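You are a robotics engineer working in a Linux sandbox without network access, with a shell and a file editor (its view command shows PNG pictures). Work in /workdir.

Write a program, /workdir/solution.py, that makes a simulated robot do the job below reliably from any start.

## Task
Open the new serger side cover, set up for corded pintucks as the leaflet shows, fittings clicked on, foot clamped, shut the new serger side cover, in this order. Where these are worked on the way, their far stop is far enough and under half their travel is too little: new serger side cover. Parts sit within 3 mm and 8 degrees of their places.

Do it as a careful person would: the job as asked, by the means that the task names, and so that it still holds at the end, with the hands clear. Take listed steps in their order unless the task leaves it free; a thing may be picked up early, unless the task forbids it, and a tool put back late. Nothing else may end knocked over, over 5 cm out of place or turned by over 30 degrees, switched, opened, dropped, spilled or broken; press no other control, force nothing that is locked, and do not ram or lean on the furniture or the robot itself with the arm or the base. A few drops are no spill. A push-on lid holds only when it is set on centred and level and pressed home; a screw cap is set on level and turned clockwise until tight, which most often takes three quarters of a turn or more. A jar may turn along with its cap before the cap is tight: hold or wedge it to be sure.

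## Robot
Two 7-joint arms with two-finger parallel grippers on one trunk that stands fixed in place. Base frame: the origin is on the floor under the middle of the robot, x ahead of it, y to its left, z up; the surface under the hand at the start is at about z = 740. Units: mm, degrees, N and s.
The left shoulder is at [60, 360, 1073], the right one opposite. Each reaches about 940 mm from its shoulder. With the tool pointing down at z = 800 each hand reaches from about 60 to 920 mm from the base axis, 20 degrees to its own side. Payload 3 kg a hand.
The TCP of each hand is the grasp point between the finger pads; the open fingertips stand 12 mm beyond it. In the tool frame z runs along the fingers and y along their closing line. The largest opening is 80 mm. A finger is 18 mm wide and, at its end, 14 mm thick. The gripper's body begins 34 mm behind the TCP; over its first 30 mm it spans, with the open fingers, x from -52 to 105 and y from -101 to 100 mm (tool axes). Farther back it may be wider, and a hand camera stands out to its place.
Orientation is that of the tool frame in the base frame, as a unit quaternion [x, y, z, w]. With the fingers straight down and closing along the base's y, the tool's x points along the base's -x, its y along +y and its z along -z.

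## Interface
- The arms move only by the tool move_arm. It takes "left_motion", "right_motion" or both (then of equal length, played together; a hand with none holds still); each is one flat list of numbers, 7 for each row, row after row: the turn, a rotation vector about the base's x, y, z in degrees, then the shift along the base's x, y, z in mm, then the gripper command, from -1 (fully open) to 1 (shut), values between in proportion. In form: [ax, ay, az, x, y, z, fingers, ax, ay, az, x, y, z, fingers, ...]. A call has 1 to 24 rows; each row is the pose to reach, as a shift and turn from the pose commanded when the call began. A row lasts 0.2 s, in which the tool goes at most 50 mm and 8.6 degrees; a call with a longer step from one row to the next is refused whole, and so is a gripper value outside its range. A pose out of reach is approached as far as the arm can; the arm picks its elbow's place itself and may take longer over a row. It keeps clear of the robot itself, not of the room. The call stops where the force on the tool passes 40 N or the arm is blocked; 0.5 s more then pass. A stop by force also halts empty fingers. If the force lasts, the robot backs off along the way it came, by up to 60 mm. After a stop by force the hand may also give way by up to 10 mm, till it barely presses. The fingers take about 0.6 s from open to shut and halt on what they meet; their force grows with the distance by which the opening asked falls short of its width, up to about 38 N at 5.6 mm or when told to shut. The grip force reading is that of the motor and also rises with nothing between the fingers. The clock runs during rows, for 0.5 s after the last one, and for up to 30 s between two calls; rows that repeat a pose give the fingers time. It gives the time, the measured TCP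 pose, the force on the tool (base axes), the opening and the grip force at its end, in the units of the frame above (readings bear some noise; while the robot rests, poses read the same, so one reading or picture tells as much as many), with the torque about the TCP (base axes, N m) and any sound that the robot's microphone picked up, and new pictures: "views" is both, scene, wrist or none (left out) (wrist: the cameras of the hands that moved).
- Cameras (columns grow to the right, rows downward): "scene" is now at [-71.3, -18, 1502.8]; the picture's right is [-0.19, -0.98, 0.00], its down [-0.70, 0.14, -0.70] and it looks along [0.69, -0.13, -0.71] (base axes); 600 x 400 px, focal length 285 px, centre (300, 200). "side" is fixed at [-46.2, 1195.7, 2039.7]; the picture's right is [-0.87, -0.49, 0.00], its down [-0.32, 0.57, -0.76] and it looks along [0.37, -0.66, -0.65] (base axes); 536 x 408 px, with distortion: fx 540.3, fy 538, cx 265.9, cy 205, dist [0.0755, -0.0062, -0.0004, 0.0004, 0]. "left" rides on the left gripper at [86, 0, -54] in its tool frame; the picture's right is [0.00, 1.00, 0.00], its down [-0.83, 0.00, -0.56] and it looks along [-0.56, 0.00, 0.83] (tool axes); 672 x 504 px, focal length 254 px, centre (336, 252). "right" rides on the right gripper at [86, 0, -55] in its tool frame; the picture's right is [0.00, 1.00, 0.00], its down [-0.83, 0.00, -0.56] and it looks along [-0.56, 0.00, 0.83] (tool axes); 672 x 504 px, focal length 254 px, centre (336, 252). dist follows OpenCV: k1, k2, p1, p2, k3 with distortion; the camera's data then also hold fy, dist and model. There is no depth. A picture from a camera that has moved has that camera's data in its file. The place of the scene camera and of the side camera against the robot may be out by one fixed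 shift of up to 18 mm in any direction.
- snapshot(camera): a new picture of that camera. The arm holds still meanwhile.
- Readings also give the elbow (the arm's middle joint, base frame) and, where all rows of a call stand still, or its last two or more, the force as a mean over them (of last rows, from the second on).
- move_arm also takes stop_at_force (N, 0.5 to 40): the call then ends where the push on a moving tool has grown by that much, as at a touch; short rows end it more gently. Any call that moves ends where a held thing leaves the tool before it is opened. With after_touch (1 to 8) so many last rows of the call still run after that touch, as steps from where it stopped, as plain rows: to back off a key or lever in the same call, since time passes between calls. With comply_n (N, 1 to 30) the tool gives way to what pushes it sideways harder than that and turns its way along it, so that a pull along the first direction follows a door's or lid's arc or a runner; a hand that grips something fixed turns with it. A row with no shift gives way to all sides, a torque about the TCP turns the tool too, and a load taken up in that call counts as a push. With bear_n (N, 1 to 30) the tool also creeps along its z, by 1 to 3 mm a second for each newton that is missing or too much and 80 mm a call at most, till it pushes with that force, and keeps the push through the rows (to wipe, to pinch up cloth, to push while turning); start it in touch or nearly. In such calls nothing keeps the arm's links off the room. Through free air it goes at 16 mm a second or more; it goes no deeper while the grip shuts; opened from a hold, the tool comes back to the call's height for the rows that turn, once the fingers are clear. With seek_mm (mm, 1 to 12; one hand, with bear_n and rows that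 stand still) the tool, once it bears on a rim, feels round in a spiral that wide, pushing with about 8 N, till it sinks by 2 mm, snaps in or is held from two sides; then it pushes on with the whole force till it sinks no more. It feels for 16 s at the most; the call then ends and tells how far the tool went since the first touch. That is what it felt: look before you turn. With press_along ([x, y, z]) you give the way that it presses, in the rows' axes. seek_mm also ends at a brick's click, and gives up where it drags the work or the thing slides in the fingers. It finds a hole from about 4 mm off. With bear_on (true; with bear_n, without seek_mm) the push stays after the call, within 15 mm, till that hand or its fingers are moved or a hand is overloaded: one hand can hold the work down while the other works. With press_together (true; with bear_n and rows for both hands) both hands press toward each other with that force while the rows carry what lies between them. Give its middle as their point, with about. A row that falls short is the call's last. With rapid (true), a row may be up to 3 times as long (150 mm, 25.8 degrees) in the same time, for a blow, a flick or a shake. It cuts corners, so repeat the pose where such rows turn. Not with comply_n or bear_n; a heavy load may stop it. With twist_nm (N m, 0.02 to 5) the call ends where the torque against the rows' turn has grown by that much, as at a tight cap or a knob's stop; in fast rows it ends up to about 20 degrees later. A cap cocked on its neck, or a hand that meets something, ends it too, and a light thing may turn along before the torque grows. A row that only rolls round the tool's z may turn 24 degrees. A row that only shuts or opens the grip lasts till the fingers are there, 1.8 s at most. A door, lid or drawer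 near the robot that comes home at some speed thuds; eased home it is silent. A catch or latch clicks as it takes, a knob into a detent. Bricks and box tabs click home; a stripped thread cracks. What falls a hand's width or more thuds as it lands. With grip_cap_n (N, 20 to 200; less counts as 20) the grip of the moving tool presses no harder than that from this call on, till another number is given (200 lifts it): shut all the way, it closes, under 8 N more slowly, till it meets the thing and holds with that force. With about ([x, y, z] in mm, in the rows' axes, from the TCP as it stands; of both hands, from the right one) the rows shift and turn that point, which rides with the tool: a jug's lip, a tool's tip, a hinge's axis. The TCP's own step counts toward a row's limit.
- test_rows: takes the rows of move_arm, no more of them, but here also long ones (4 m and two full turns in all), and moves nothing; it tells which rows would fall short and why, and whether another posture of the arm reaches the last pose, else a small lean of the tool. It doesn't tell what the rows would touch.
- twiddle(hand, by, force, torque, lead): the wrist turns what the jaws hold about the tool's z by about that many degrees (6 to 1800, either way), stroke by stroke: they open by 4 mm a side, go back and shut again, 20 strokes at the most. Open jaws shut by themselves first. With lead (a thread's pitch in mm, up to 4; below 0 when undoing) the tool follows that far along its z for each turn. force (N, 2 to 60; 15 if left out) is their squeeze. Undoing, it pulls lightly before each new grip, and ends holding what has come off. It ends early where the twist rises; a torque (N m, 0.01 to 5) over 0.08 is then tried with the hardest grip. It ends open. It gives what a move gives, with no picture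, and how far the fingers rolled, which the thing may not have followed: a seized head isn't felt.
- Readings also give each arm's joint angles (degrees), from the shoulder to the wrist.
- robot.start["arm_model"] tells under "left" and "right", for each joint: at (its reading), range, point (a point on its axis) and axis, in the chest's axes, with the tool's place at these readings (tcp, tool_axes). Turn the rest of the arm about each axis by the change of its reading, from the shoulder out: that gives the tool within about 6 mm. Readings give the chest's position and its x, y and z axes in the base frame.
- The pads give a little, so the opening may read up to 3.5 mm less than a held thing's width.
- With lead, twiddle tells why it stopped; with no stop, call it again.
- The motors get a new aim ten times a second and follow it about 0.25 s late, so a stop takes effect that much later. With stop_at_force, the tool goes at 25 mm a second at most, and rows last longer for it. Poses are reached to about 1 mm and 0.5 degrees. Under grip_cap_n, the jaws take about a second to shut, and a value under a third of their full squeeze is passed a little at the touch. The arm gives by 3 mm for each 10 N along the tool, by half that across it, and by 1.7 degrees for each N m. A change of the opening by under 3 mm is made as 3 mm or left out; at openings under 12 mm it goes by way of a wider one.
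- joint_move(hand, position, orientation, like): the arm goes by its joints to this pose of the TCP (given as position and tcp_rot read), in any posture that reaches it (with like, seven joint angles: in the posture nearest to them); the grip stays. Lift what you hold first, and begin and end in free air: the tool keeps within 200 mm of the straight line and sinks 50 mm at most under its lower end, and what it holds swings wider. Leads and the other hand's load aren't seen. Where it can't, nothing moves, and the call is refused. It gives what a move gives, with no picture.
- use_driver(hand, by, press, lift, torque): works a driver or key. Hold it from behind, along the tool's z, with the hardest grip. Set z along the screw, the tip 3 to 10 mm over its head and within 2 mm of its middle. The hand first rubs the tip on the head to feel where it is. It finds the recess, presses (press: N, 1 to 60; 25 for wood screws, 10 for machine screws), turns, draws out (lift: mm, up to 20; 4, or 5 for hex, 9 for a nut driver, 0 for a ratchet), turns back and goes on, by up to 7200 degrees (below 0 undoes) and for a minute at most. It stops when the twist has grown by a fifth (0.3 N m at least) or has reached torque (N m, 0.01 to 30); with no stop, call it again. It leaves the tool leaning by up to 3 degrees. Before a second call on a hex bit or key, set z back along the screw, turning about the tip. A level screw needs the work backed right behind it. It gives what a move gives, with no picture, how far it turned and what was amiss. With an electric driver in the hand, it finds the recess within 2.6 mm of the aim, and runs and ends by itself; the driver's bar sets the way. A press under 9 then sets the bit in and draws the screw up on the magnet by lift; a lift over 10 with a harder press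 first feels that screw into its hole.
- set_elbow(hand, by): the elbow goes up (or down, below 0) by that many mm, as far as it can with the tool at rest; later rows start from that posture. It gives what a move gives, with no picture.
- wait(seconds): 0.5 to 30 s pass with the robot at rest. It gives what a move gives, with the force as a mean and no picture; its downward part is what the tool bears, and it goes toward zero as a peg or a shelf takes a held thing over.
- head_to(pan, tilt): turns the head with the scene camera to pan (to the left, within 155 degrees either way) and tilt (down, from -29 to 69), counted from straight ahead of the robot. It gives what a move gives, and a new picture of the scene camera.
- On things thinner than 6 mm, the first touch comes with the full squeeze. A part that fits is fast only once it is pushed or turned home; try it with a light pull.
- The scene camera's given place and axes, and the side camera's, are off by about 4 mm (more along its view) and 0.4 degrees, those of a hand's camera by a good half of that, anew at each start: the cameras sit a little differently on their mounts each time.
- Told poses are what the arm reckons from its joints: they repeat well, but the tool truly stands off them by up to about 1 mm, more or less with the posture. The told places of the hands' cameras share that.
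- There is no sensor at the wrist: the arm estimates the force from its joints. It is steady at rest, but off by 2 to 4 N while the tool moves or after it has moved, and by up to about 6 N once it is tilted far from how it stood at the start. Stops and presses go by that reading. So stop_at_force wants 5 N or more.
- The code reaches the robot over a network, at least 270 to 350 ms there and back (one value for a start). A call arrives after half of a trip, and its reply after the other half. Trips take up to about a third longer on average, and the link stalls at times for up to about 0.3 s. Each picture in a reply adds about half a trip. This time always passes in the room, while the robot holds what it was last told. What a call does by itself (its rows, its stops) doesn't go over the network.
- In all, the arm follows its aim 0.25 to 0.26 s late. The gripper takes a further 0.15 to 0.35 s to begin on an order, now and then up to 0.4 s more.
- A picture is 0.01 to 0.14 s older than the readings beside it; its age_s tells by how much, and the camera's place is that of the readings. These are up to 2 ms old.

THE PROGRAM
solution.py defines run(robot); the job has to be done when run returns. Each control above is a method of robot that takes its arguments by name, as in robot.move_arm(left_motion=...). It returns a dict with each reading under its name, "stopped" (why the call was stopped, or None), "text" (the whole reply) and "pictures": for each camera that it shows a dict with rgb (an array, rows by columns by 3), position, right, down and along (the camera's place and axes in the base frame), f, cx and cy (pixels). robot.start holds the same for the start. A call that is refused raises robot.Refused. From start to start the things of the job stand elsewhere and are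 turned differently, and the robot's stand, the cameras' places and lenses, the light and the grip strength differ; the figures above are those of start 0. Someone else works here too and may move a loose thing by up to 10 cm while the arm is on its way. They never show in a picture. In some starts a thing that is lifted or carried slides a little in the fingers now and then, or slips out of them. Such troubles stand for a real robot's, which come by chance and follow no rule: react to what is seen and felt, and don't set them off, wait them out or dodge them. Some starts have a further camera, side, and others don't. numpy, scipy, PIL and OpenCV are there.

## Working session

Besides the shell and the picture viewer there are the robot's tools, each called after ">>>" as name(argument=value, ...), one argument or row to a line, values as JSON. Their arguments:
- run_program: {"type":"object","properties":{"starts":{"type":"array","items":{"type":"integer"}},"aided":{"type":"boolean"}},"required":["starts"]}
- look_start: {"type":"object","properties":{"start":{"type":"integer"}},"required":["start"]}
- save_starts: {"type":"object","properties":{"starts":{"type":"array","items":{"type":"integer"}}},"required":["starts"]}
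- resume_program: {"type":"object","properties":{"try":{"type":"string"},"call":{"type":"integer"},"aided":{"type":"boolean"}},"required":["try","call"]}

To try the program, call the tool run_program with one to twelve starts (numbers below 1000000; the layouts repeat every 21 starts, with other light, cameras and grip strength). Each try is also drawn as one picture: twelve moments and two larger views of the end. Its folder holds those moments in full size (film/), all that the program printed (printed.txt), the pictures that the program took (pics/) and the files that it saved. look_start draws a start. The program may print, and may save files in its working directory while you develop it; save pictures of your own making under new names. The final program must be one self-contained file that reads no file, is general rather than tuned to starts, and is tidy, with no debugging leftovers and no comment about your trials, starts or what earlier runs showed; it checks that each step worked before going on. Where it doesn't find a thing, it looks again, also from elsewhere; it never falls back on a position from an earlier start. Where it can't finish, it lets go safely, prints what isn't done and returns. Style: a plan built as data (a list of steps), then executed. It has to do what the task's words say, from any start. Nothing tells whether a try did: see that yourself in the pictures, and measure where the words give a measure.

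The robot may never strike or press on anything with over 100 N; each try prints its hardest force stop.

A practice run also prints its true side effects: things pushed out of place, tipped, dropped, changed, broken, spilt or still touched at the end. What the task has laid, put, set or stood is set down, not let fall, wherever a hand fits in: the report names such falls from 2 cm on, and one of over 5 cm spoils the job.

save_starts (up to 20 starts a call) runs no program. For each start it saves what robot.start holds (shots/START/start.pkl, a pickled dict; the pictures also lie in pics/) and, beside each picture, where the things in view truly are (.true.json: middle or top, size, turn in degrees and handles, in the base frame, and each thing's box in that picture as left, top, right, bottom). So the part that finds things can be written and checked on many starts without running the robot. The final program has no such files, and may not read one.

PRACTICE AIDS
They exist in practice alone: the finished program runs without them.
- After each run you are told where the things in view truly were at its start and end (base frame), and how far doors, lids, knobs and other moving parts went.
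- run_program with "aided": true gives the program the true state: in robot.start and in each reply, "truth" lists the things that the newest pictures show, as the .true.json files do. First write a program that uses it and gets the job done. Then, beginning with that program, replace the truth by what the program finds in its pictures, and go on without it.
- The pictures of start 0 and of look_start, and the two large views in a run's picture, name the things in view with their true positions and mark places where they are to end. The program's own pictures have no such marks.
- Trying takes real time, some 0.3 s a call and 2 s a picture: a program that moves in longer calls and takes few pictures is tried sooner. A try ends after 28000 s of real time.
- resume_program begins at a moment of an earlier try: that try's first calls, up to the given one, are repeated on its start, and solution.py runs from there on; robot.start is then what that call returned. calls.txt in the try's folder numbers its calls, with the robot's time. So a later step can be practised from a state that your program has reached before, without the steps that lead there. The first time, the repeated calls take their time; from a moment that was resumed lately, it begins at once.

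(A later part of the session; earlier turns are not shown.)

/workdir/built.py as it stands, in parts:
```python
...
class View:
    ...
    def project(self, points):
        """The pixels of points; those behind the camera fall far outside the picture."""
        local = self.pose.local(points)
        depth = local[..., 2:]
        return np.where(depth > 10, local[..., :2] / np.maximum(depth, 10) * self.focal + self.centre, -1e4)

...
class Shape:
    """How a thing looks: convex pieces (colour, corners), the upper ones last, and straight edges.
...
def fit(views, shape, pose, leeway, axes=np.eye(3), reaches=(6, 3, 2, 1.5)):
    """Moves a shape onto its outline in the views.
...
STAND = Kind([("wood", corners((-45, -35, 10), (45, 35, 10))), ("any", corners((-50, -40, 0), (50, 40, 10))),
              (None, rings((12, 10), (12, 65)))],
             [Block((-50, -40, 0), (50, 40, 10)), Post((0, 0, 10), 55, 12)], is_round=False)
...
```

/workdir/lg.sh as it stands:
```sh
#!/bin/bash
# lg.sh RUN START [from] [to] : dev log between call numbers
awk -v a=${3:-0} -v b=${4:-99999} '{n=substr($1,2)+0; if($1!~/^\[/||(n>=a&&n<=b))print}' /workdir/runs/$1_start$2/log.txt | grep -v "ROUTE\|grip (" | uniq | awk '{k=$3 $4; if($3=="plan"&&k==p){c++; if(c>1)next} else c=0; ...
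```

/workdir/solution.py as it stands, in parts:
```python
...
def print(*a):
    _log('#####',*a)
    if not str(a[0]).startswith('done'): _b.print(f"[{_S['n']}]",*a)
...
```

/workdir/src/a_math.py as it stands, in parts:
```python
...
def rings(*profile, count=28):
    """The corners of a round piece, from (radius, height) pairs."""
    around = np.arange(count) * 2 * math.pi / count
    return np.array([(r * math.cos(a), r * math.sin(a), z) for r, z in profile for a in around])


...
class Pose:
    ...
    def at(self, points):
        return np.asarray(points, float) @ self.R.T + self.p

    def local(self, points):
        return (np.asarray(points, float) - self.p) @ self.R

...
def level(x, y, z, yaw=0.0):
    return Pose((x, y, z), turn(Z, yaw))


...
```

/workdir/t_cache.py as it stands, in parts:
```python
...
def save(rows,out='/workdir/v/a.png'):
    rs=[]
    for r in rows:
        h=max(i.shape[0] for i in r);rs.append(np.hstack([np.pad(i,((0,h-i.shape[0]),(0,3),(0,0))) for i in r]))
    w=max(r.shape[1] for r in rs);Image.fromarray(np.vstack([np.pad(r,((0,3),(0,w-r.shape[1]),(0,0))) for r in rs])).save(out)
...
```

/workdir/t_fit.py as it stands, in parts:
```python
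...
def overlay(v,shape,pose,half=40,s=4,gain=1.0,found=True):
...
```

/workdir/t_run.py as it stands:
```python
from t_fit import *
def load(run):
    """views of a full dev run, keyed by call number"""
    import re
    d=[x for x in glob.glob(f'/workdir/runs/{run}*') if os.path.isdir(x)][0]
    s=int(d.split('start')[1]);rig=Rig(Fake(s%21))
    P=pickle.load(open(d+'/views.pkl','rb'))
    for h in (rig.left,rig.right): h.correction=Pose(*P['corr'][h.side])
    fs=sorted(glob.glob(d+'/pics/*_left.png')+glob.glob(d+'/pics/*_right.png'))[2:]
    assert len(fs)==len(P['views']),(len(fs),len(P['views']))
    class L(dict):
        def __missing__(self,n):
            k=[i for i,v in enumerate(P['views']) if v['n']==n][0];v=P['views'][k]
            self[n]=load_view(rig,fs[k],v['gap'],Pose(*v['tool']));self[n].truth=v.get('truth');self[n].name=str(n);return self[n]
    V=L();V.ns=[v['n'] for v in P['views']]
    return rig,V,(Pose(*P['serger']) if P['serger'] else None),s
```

```bash
cd /workdir; echo == 0; N=14 ./lg.sh 038 0 316 350 | grep -v "  look"; N=30 ./lg.sh 038 0 400 445| grep -v "  look"; echo == 2;  ./lg.sh 038 2 365 425 | grep -v "  look"; echo == 3; N=24 ./lg.sh 038 3 335 360| grep -v "  look"
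```

```text
== 0
[316 t665]   measure confirm orange cone True [152.9, -187.0, 953.0] yaw 0.0 lean 0.0 by [-0.0, -0.3, 0.0] [0.99]
[316 t665] ##### done: put the orange cone on the left pin
[316 t665]   move blue cone [('right', 0, 55, 12, [[0.0, 0.0, 160.0]], 30, 12, 'pin 2', 0.0)] 0s
[321 t673]   measure approach blue cone True [-22.9, -490.3, 740.0] yaw -19.9 lean 0.0 by [-0.2, 0.5, 0.0] [0.99]
[321 t673]   measure approach blue cone True [-23.0, -490.4, 740.0] yaw -19.9 lean 0.0 by [-0.0, -0.1, 0.0] [0.94, 0.99]
[322 t677]   touch short 0.5 [-22.7, -490.2, 834.4]
[324 t681]   call move_arm right [-23.3, -489.8, 909.5] F [-0.4, -0.7, -1.5] gap 0.0 [] stopped in row 7 (right hand): the held thing left the tool; the commanded pose is now the 
[324 t681] ##### trouble: put the blue cone on the right pin: the right hand was stopped: stopped in row 7 (right hand): the held thing left the tool; the commanded pose is now the
[400 t831]   measure approach cap True [-134.1, -354.4, 740.0] yaw -19.9 lean 0.0 by [0.5, 1.7, 0.0] [0.98]
[400 t831]   measure approach cap True [-134.4, -354.6, 740.0] yaw -19.9 lean 0.0 by [-0.2, -0.2, 0.0] [1.0, 0.97]
[401 t834]   touch short 1.1 [-135.5, -354.6, 758.4]
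[410 t853]   call move_arm right [54.3, -340.0, 1005.2] F [0.8, 0.4, 1.6] gap 19.0 [] stopped in row 10 (right hand): the force on the tool changed by as much as was asked; the 
[410 t853]   touch short 4.8 [54.3, -340.0, 1005.2]
[410 t853]   set_down height 1.7
[415 t860]   call move_arm right [54.7, -339.5, 1004.2] F [-4.8, 1.1, 21.9] gap 18.6 ['heard: snap']  
[416 t861]   press True [54.8, -339.5, 1004.3]
[419 t866]   measure confirm cap True [55.5, -337.9, 985.0] yaw 0.0 lean 0.0 by [0.1, 2.1, 0.0] [0.93]
[419 t866] ##### done: click the cap on over the reel
[419 t866]   fixed bar right grasp [-81.0, -1.0, 174.0] [0.87, 0.5, 0.0] to [98.0, -278.8, 1109.0] yaw 50.0 lean 0.0 [12.0, 12.0] 1s
[427 t882]   measure approach bar True [137.5, -426.5, 750.0] yaw -17.9 lean 0.4 by [2.0, 2.1, 0.0] [0.72]
[427 t882]   measure approach bar True [137.5, -426.2, 750.0] yaw -17.9 lean 0.1 by [-0.2, 0.3, 0.0] [0.81, 0.72]
[428 t886]   touch short 0.5 [60.3, -402.6, 923.9]
[440 t910]   call move_arm right [47.6, -342.4, 1315.9] F [0.3, -4.2, 3.1] gap 8.0 [] stopped in row 6 (right hand): the force on the tool changed by as much as was asked; the  
[441 t912]   call move_arm right [47.4, -343.1, 1315.5] F [-1.4, -2.6, 1.3] gap 8.0 [] stopped in row 3 (right hand): the force on the tool changed by as much as was asked; the  
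[441 t912]   touch short 39.8 [47.4, -343.1, 1315.5]
[441 t912]   set_down height 32.8
== 2
[365 t750]   call move_arm right [54.5, -340.4, 1003.4] F [-3.5, -2.0, 16.0] gap 19.0 ['heard: snap']  
[366 t751]   press True [54.5, -340.4, 1003.4]
[369 t755]   measure confirm cap True [54.9, -339.0, 985.0] yaw 0.0 lean 0.0 by [-0.1, 0.8, 0.0] [0.93]
[369 t755] ##### done: click the cap on over the reel
[369 t755]   fixed bar right grasp [-81.0, 1.0, 173.0] [0.97, -0.26, 0.0] to [98.0, -278.8, 1109.0] yaw 90.0 lean 0.0 [12.0, 12.0] 0s
[376 t767]   measure approach bar True [134.6, -580.7, 750.0] yaw 8.6 lean 0.6 by [0.0, -0.3, 0.0] [0.77]
[376 t767]   measure approach bar True [135.3, -580.9, 750.0] yaw 6.0 lean 0.5 by [0.7, -0.0, 0.0] [0.82, 0.76]
[377 t770]   touch short 0.8 [55.7, -587.5, 924.1]
[385 t787]   call move_arm right [96.5, -360.9, 1282.9] F [1.5, 2.2, 1.8] gap 8.1 [] stopped in row 14 (right hand): the force on the tool changed by as much as was asked; the 
[386 t788]   call move_arm right [96.1, -360.8, 1282.9] F [2.2, 2.5, 1.0] gap 8.1 [] stopped in row 3 (right hand): the force on the tool changed by as much as was asked; the  
[386 t788]   touch short 7.7 [96.1, -360.8, 1282.9]
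[386 t788]   set_down height 0.7
[389 t792]   measure confirm bar True [97.8, -278.5, 1109.0] yaw 90.2 lean 0.0 by [-0.3, 0.3, 0.0] [0.85]
[389 t792] ##### done: stand the thread bar in the mast
[389 t792] ##### done: turn the bar's long arm to the left
[397 t811]   call move_arm right [93.9, -279.0, 1301.6] F [1.5, 0.0, 0.8] gap 0.0 [] stopped in row 10 (right hand): the force on the tool changed by as much as was asked; the 
[398 t813]   call move_arm right [94.7, -278.3, 1301.8] F [1.0, -0.6, 1.1] gap 0.0 [] stopped in row 6 (right hand): the force on the tool changed by as much as was asked; the  
[398 t813]   touch short 6.2 [94.7, -278.3, 1301.8]
[404 t822]   call move_arm right [91.9, -277.4, 1300.4] F [2.1, 0.5, 19.8] gap 0.0 ['heard: snap']  
[405 t823]   press True [91.4, -277.0, 1300.3]
[409 t829]   measure confirm bar True [98.0, -278.7, 1108.3] yaw 89.9 lean 0.6 by [0.3, -0.2, -0.7] [0.92]
[409 t829] ##### done: click the bar home
[416 t847]   touch short 0.6 [-29.8, 81.0, 796.9]
[420 t858]   call move_arm left [-30.1, 15.2, 836.0] F [1.2, -2.5, 4.2] gap 39.8 ['heard: click']  
[422 t861] ##### done: shut the side cover
[425 t868] ##### done: take the hands clear
== 3
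[337 t722]   call move_arm right [55.0, -339.7, 1002.3] F [-3.9, 0.5, 19.0] gap 19.2 ['heard: snap']  
[338 t724]   press True [55.0, -339.7, 1002.3]
[341 t728]   measure confirm cap True [55.7, -338.7, 985.0] yaw 0.0 lean 0.0 by [0.6, 1.4, 0.0] [0.9]
[341 t728] ##### done: click the cap on over the reel
[341 t728]   fixed bar right grasp [-81.0, -0.0, 174.0] [1.0, 0.0, 0.0] to [98.0, -278.8, 1109.0] yaw 90.0 lean 0.0 [12.0, 12.0] 0s
[348 t740]   measure approach bar True [182.8, -500.5, 750.0] yaw 12.6 lean 1.3 by [1.5, -3.1, 0.0] [0.56]
[348 t740]   measure approach bar True [183.1, -499.7, 750.0] yaw 11.8 lean 0.6 by [-0.0, 0.9, 0.0] [0.71, 0.58]
[349 t744]   touch short 0.9 [105.7, -514.4, 924.5]
[353 t752]   SLID in hand [5.6, -5.7, -0.8] [3.8, -1.2, 0.1]
[356 t758]   call move_arm right [104.5, -369.9, 1287.2] F [2.0, 0.2, 2.4] gap 0.0 ['heard: thud'] stopped in row 11 (right hand): the held thing left the tool; the commanded pose 
[357 t760]   touch short 0.6 [104.3, -369.7, 1275.6]
[357 t760]   set_down height -6.8
[359 t764] ##### trouble: stand the thread bar in the mast: the bar has slipped out of the fingers
```

```bash
cd /workdir; W=150 ./lg.sh 038 1 85 180 | grep -v "  look"
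```

```text
[91 t197]   touch short 0.8 [-29.5, 15.4, 835.5]
[96 t211] ##### done: open the side cover
[100 t220]   plate [0.5, -0.8, -0.4] yaw -0.1 lean 0.0
[100 t220]   at plate foot [-61.8, -70.1, 855.4] -90.8
[109 t241]   call move_arm right [-80.5, -70.4, 869.8] F [2.2, -0.3, -1.0] gap 30.2 [] stopped in row 9 (right hand): the force on the tool changed by
[109 t241]   touch short 2.8 [-80.5, -70.4, 869.8]
[125 t273]   plate [0.6, -0.9, -0.5] yaw -0.1 lean 0.0
[125 t273]   at plate foot [-28.9, -70.0, 855.5] -89.4
[125 t273] ##### done: slide the foot under the presser bar
[132 t290]   call move_arm left [-27.5, 46.5, 916.3] F [-0.1, -3.0, 1.2] gap 0.0 ['heard: click']  
[140 t304]   plate [0.8, -1.0, -0.4] yaw -0.2 lean 0.0
[140 t304]   at plate foot [-28.9, -69.9, 855.4] -90.2
[140 t304] ##### done: clamp the foot with the lever
[142 t307]   plate [0.7, -0.9, -0.4] yaw -0.2 lean 0.0
[142 t307]   at plate guide [-116.8, -117.7, 855.4] -40.9
[152 t326]   call move_arm right [-114.6, -122.1, 875.7] F [2.3, -0.9, 0.6] gap 14.0 [] stopped in row 8 (right hand): the force on the tool changed b
[152 t326]   touch short 3.7 [-114.6, -122.1, 875.7]
[158 t336]   call move_arm right [-76.2, -71.2, 871.9] F [0.9, 1.6, -1.3] gap 9.4 [] stopped in row 5 (right hand): the force on the tool changed by a
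[159 t338]   call move_arm right [-76.3, -70.9, 871.9] F [2.5, 1.6, 0.2] gap 9.4 [] stopped in row 3 (right hand): the force on the tool changed by as
[159 t338]   touch short 5.0 [-76.3, -70.9, 871.9]
[159 t338]   set_down height 2.0
[165 t348]   call move_arm right [-75.0, -75.1, 879.9] F [0.9, -0.4, 2.3] gap 0.0 [] stopped in row 9 (right hand): the force on the tool changed by a
[165 t348]   touch short 4.5 [-75.0, -75.1, 879.9]
[168 t353]   call move_arm right [-75.1, -75.4, 877.7] F [3.8, -3.8, 16.0] gap 0.0 ['heard: snap']  
[169 t354]   press True [-75.1, -75.4, 878.3]
[176 t367]   plate [0.2, -0.3, 0.0] yaw -0.1 lean 0.0
[176 t367]   at plate guide [-69.4, -66.5, 848.6] -86.9
[176 t367] ##### trouble: click the guide into its pocket: the guide hasn't snapped in
[178 t369]   plate [0.4, -0.4, -0.2] yaw -0.1 lean 0.0
[178 t369]   at plate guide [-69.7, -66.4, 848.8] -85.9
```

```bash
cd /workdir; for r in 035_start0 035_start1 038_start0 038_start1 038_start2 038_start3; do echo -n "$r: "; grep -h "at plate" runs/$r/log.txt | head -8 | awk '{printf "%s%s%s%s ",substr($5,1,1),$6,$7,$9}'; echo; awk '/done: clamp/,/done: click the guide/' runs/$r/log.txt | grep "touch short\|set_down\|press" | head -6| cut -d']' -f2- | tr -s ' ' | tr '\n' ' '; echo; done; cat > /tmp/t.py <<'E'
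import sys;sys.path.insert(0,'/workdir')
from t_run import *
ims=[]
for run,n in (('038_start1',176),('038_start2',None)):
    rig,V,F,s=load(run)
    if n is None:
        import re;n=int([l for l in open(f'runs/{run}/log.txt') if 'done: click the guide' in l][0].split()[0][1:])
    v=V[n];c=v.project(F.at((-55,-68,856))).round().astype(int)
    ims.append(cv2.resize(v.raw[c[1]-95:c[1]+75,c[0]-80:c[0]+80],None,fx=4,fy=4,interpolation=cv2.INTER_CUBIC))
Image.fromarray(np.hstack(ims)).save('/workdir/v/a.png')
rig,V,F,s=load('038_start3');a=[V[n].raw for n in (348,353)]
rig,V,F,s=load('038_start0');print([n for n in V.ns if n>420]);b=[V[n].raw for n in [n for n in V.ns if n>427][:2]]
Image.fromarray(np.vstack([np.hstack(a),np.hstack(b)])).save('/workdir/v/b.png')
E
OMP_NUM_THREADS=1 python /tmp/t.py
```

```text
035_start0: f[-60.9,-70.4,-90.1 g[-115.4,-118.8,-41.3 f[-60.6,-70.6,-89.9 f[-28.1,-70.8,-88.9 f[-29.0,-70.7,-89.7 f[-29.2,-70.7,-89.6 g[-115.5,-118.7,-41.5 g[-74.2,-66.4,-89.6 
 touch short 3.6 [-113.3, -122.2, 875.6]  touch short 4.5 [-76.2, -70.1, 871.8]  set_down height 1.5  touch short 3.6 [-74.7, -73.9, 879.8]  press True [-74.3, -74.1, 878.2] 
035_start1: f[-61.6,-69.4,-89.8 g[-115.9,-118.2,-41.0 f[-61.8,-69.6,-89.8 f[-29.9,-70.3,-88.7 f[-29.8,-70.2,-88.6 g[-116.0,-118.2,-40.7 g[-74.9,-66.5,-92.2 
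 touch short 3.7 [-114.1, -122.6, 875.7]  touch short 4.4 [-76.0, -70.2, 871.6]  set_down height 1.2  touch short 3.9 [-74.7, -74.7, 879.8]  press True [-74.6, -75.1, 878.3] 
038_start0: f[-60.1,-70.5,-90.5 g[-115.9,-118.1,-40.7 f[-60.1,-70.5,-90.4 f[-28.3,-70.7,-89.4 f[-29.2,-69.6,-91.3 f[-29.5,-69.8,-90.8 g[-116.0,-118.2,-40.9 g[-74.6,-66.3,-89.1 
 touch short 3.6 [-114.4, -122.4, 875.5]  touch short 4.7 [-76.5, -69.6, 871.8]  set_down height 1.5  touch short 4.4 [-75.1, -73.2, 879.7]  press True [-73.7, -74.5, 878.6] 
038_start1: f[-61.4,-70.1,-90.7 g[-116.7,-117.6,-40.9 f[-61.8,-70.1,-90.8 f[-28.9,-70.0,-89.4 f[-28.9,-69.9,-90.2 g[-116.8,-117.7,-40.9 g[-69.4,-66.5,-86.9 g[-69.7,-66.4,-85.9 
 touch short 3.7 [-114.6, -122.1, 875.7]  touch short 5.0 [-76.3, -70.9, 871.9]  set_down height 2.0  touch short 4.5 [-75.0, -75.1, 879.9]  press True [-75.1, -75.4, 878.3]  touch short 3.8 [-71.2, -70.8, 869.4] 
038_start2: f[-60.9,-69.6,-89.7 g[-115.6,-118.4,-40.4 f[-61.0,-69.6,-89.9 f[-28.8,-69.6,-88.3 f[-30.0,-69.6,-88.6 g[-116.3,-117.8,-41.1 g[-74.7,-66.6,-90.0 
 touch short 3.3 [-113.8, -122.1, 875.3]  touch short 5.0 [-75.8, -70.5, 871.4]  set_down height 1.9  touch short 4.6 [-74.9, -74.1, 879.5]  press True [-74.0, -75.3, 877.9] 
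038_start3: f[-60.3,-69.6,-89.9 g[-115.4,-117.8,-40.6 f[-60.1,-69.7,-89.9 f[-29.4,-70.5,-88.7 f[-29.0,-70.5,-89.3 g[-114.8,-118.0,-40.4 g[-74.3,-66.5,-91.5 
 touch short 3.3 [-113.1, -122.6, 875.3]  touch short 4.2 [-75.8, -70.7, 871.5]  set_down height 1.2  touch short 4.3 [-74.6, -75.0, 879.5]  press True [-74.5, -74.9, 877.9] 
[425, 427, 437, 443, 449, 455, 461, 467]
```

View /workdir/v/a.png

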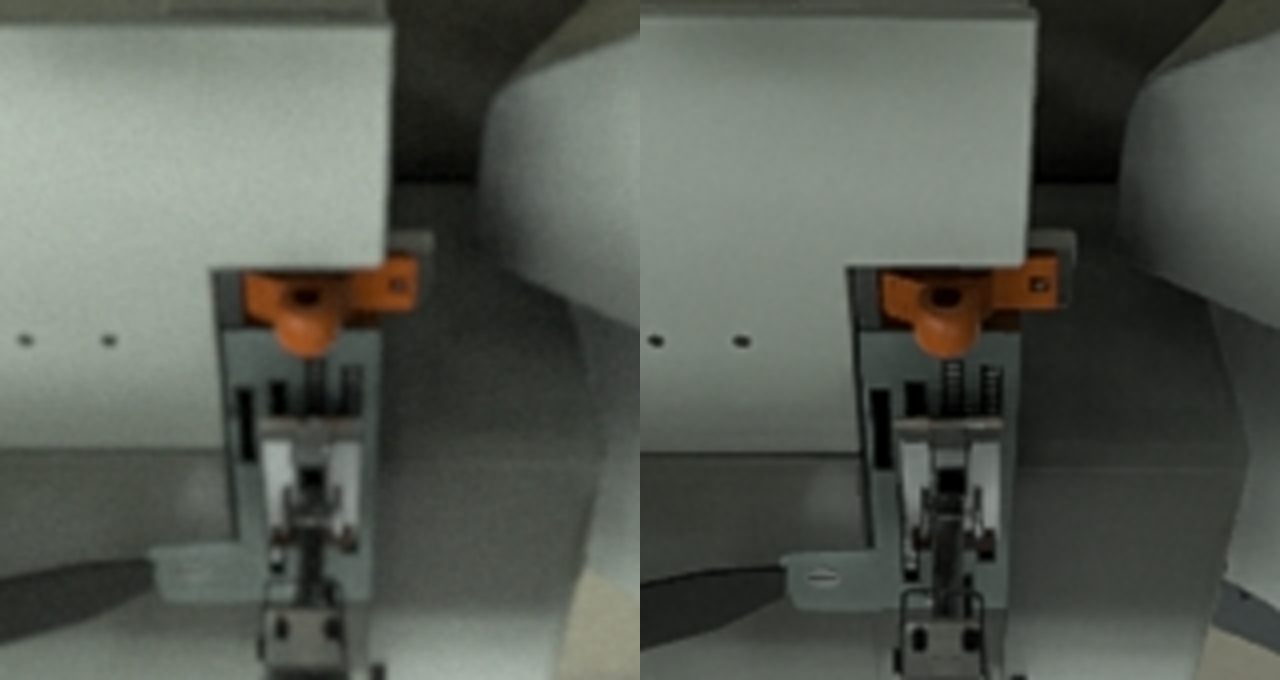

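View /workdir/v/b.png

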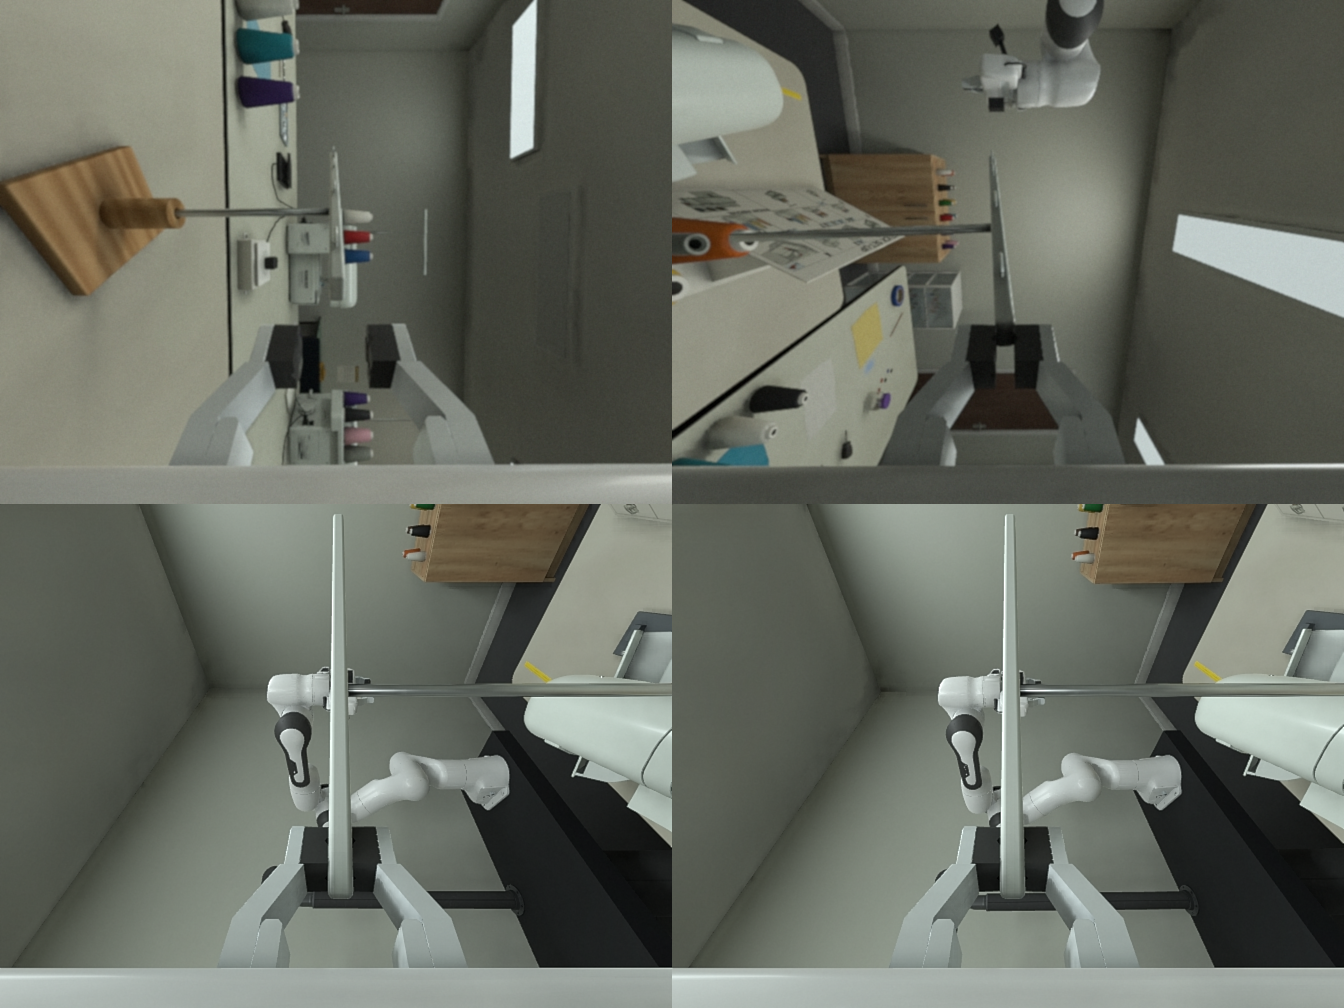

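```bash
cd /workdir; for r in 033_start0 033_start1 035_start0 035_start1 038_start0 038_start2 038_start3; do echo -n "$r: "; grep -h "set_down height" runs/$r/log.txt | awk '{printf "%s ",$5}'; echo; done; cat > /tmp/t.py <<'E'
import sys;sys.path.insert(0,'/workdir')
from t_run import *
ims=[]
for run,ns,u in (('038_start0',(425,427),(133.2,-429.4,-17)),('038_start3',(346,348),(182.5,-498.5,12))):
    rig,V,F,s=load(run);S=F@level(u[0],u[1],740,u[2])
    ns=[min(V.ns,key=lambda m:abs(m-n)) for n in ns]
    for n in ns:
        v=V[n];q,sh=fit([v],STAND.shape,S,STAND.leeway);print(run,n,np.round(F.local(q.p),1),round(q.yaw-F.yaw,1),sh)
        ims.append(overlay(v,Shape(STAND.shape.pieces+[('any',rings((3,65),(3,180)))]),S,half=110,s=2))
Image.fromarray(np.vstack([np.hstack(ims[:2]),np.hstack(ims[2:])])).save('/workdir/v/a.png')
E
OMP_NUM_THREADS=1 python /tmp/t.py
```

```text
033_start0: 2.6 0.0 -1.4 1.1 -0.1 -0.1 0.5 -0.4 2.8 0.3 -0.1 1.7 -1.6 
033_start1: 2.3 -0.4 2.4 -0.4 -0.3 0.4 0.1 -0.4 0.0 1.1 1.4 33.1 
035_start0: 3.2 0.3 1.5 0.2 0.0 0.4 -0.1 -0.2 -0.2 0.2 1.9 
035_start1: 2.1 0.1 1.2 -0.3 0.9 0.0 4.1 -0.3 -0.1 -0.1 1.6 
038_start0: 2.2 0.1 1.5 -0.2 -0.2 0.4 -0.3 0.0 0.4 -0.2 1.7 32.8 33.4 33.2 33.3 33.5 33.1 
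038_start2: 1.8 0.3 1.9 0.2 0.2 -0.2 -0.0 0.0 -0.2 0.1 -0.3 1.6 0.7 
038_start3: 1.1 0.0 1.2 -0.1 -0.0 -1.0 -0.2 0.9 0.2 -0.0 1.8 -6.8 
038_start0 425 [ 134.5 -427.2  740. ] -17.0 [np.float64(0.8974358974358975)]
038_start0 427 [ 134.5 -427.2  740. ] -17.0 [np.float64(0.7664233576642335)]
038_start3 346 [ 182.2 -498.6  740. ] 11.7 [np.float64(0.9109947643979057)]
038_start3 348 [ 181.9 -499.1  740. ] 11.6 [np.float64(0.9170731707317074)]
```

View /workdir/v/a.png

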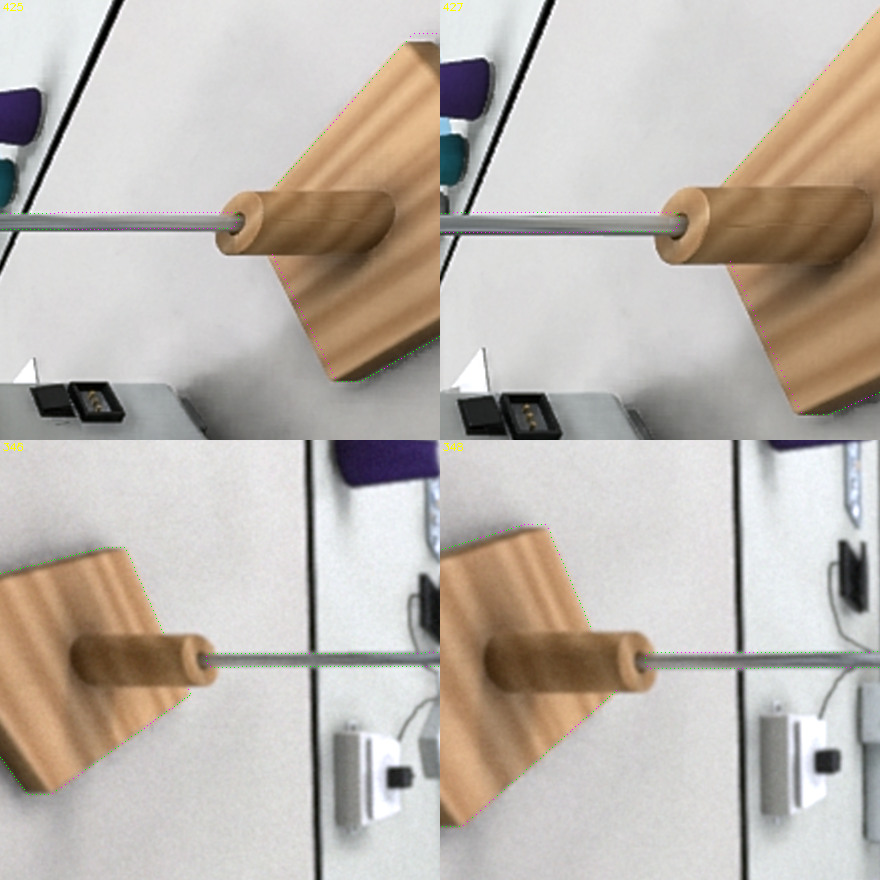

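```bash
cd /workdir && ls && wc -l src/*.py
```

```text
__pycache__
ba.py
built.py
cal0_left.npy
cal0_right.npy
dev.py
devtail.py
e1.py
e2.py
e3.py
e4.py
ed.py
exp
geo.py
lay.py
lg.sh
mk.sh
mont.py
ortho.py
pics
rs.sh
runinfo.sh
runs
shots
solution.py
src
start0
t2.py
t_bar.py
t_bench.py
t_cache.py
t_cal.py
t_choose.py
t_close.py
t_col.py
t_dbg.py
t_dbg2.py
t_fin.py
t_fit.py
t_fixed.py
t_ik.py
t_lay.py
t_mach.py
t_place.py
t_run.py
t_shape.py
t_stage.py
t_stand.py
t_var.py
v
xlib.py
  138 src/a_math.py
  138 src/b_body.py
   97 src/c_scene.py
  268 src/d_hand.py
   88 src/e_eye.py
  171 src/f_fit.py
   62 src/f_mount.py
  113 src/g_parts.py
  200 src/h_bench.py
  173 src/i_stance.py
  235 src/j_work.py
  308 src/k_job.py
 1991 total
```

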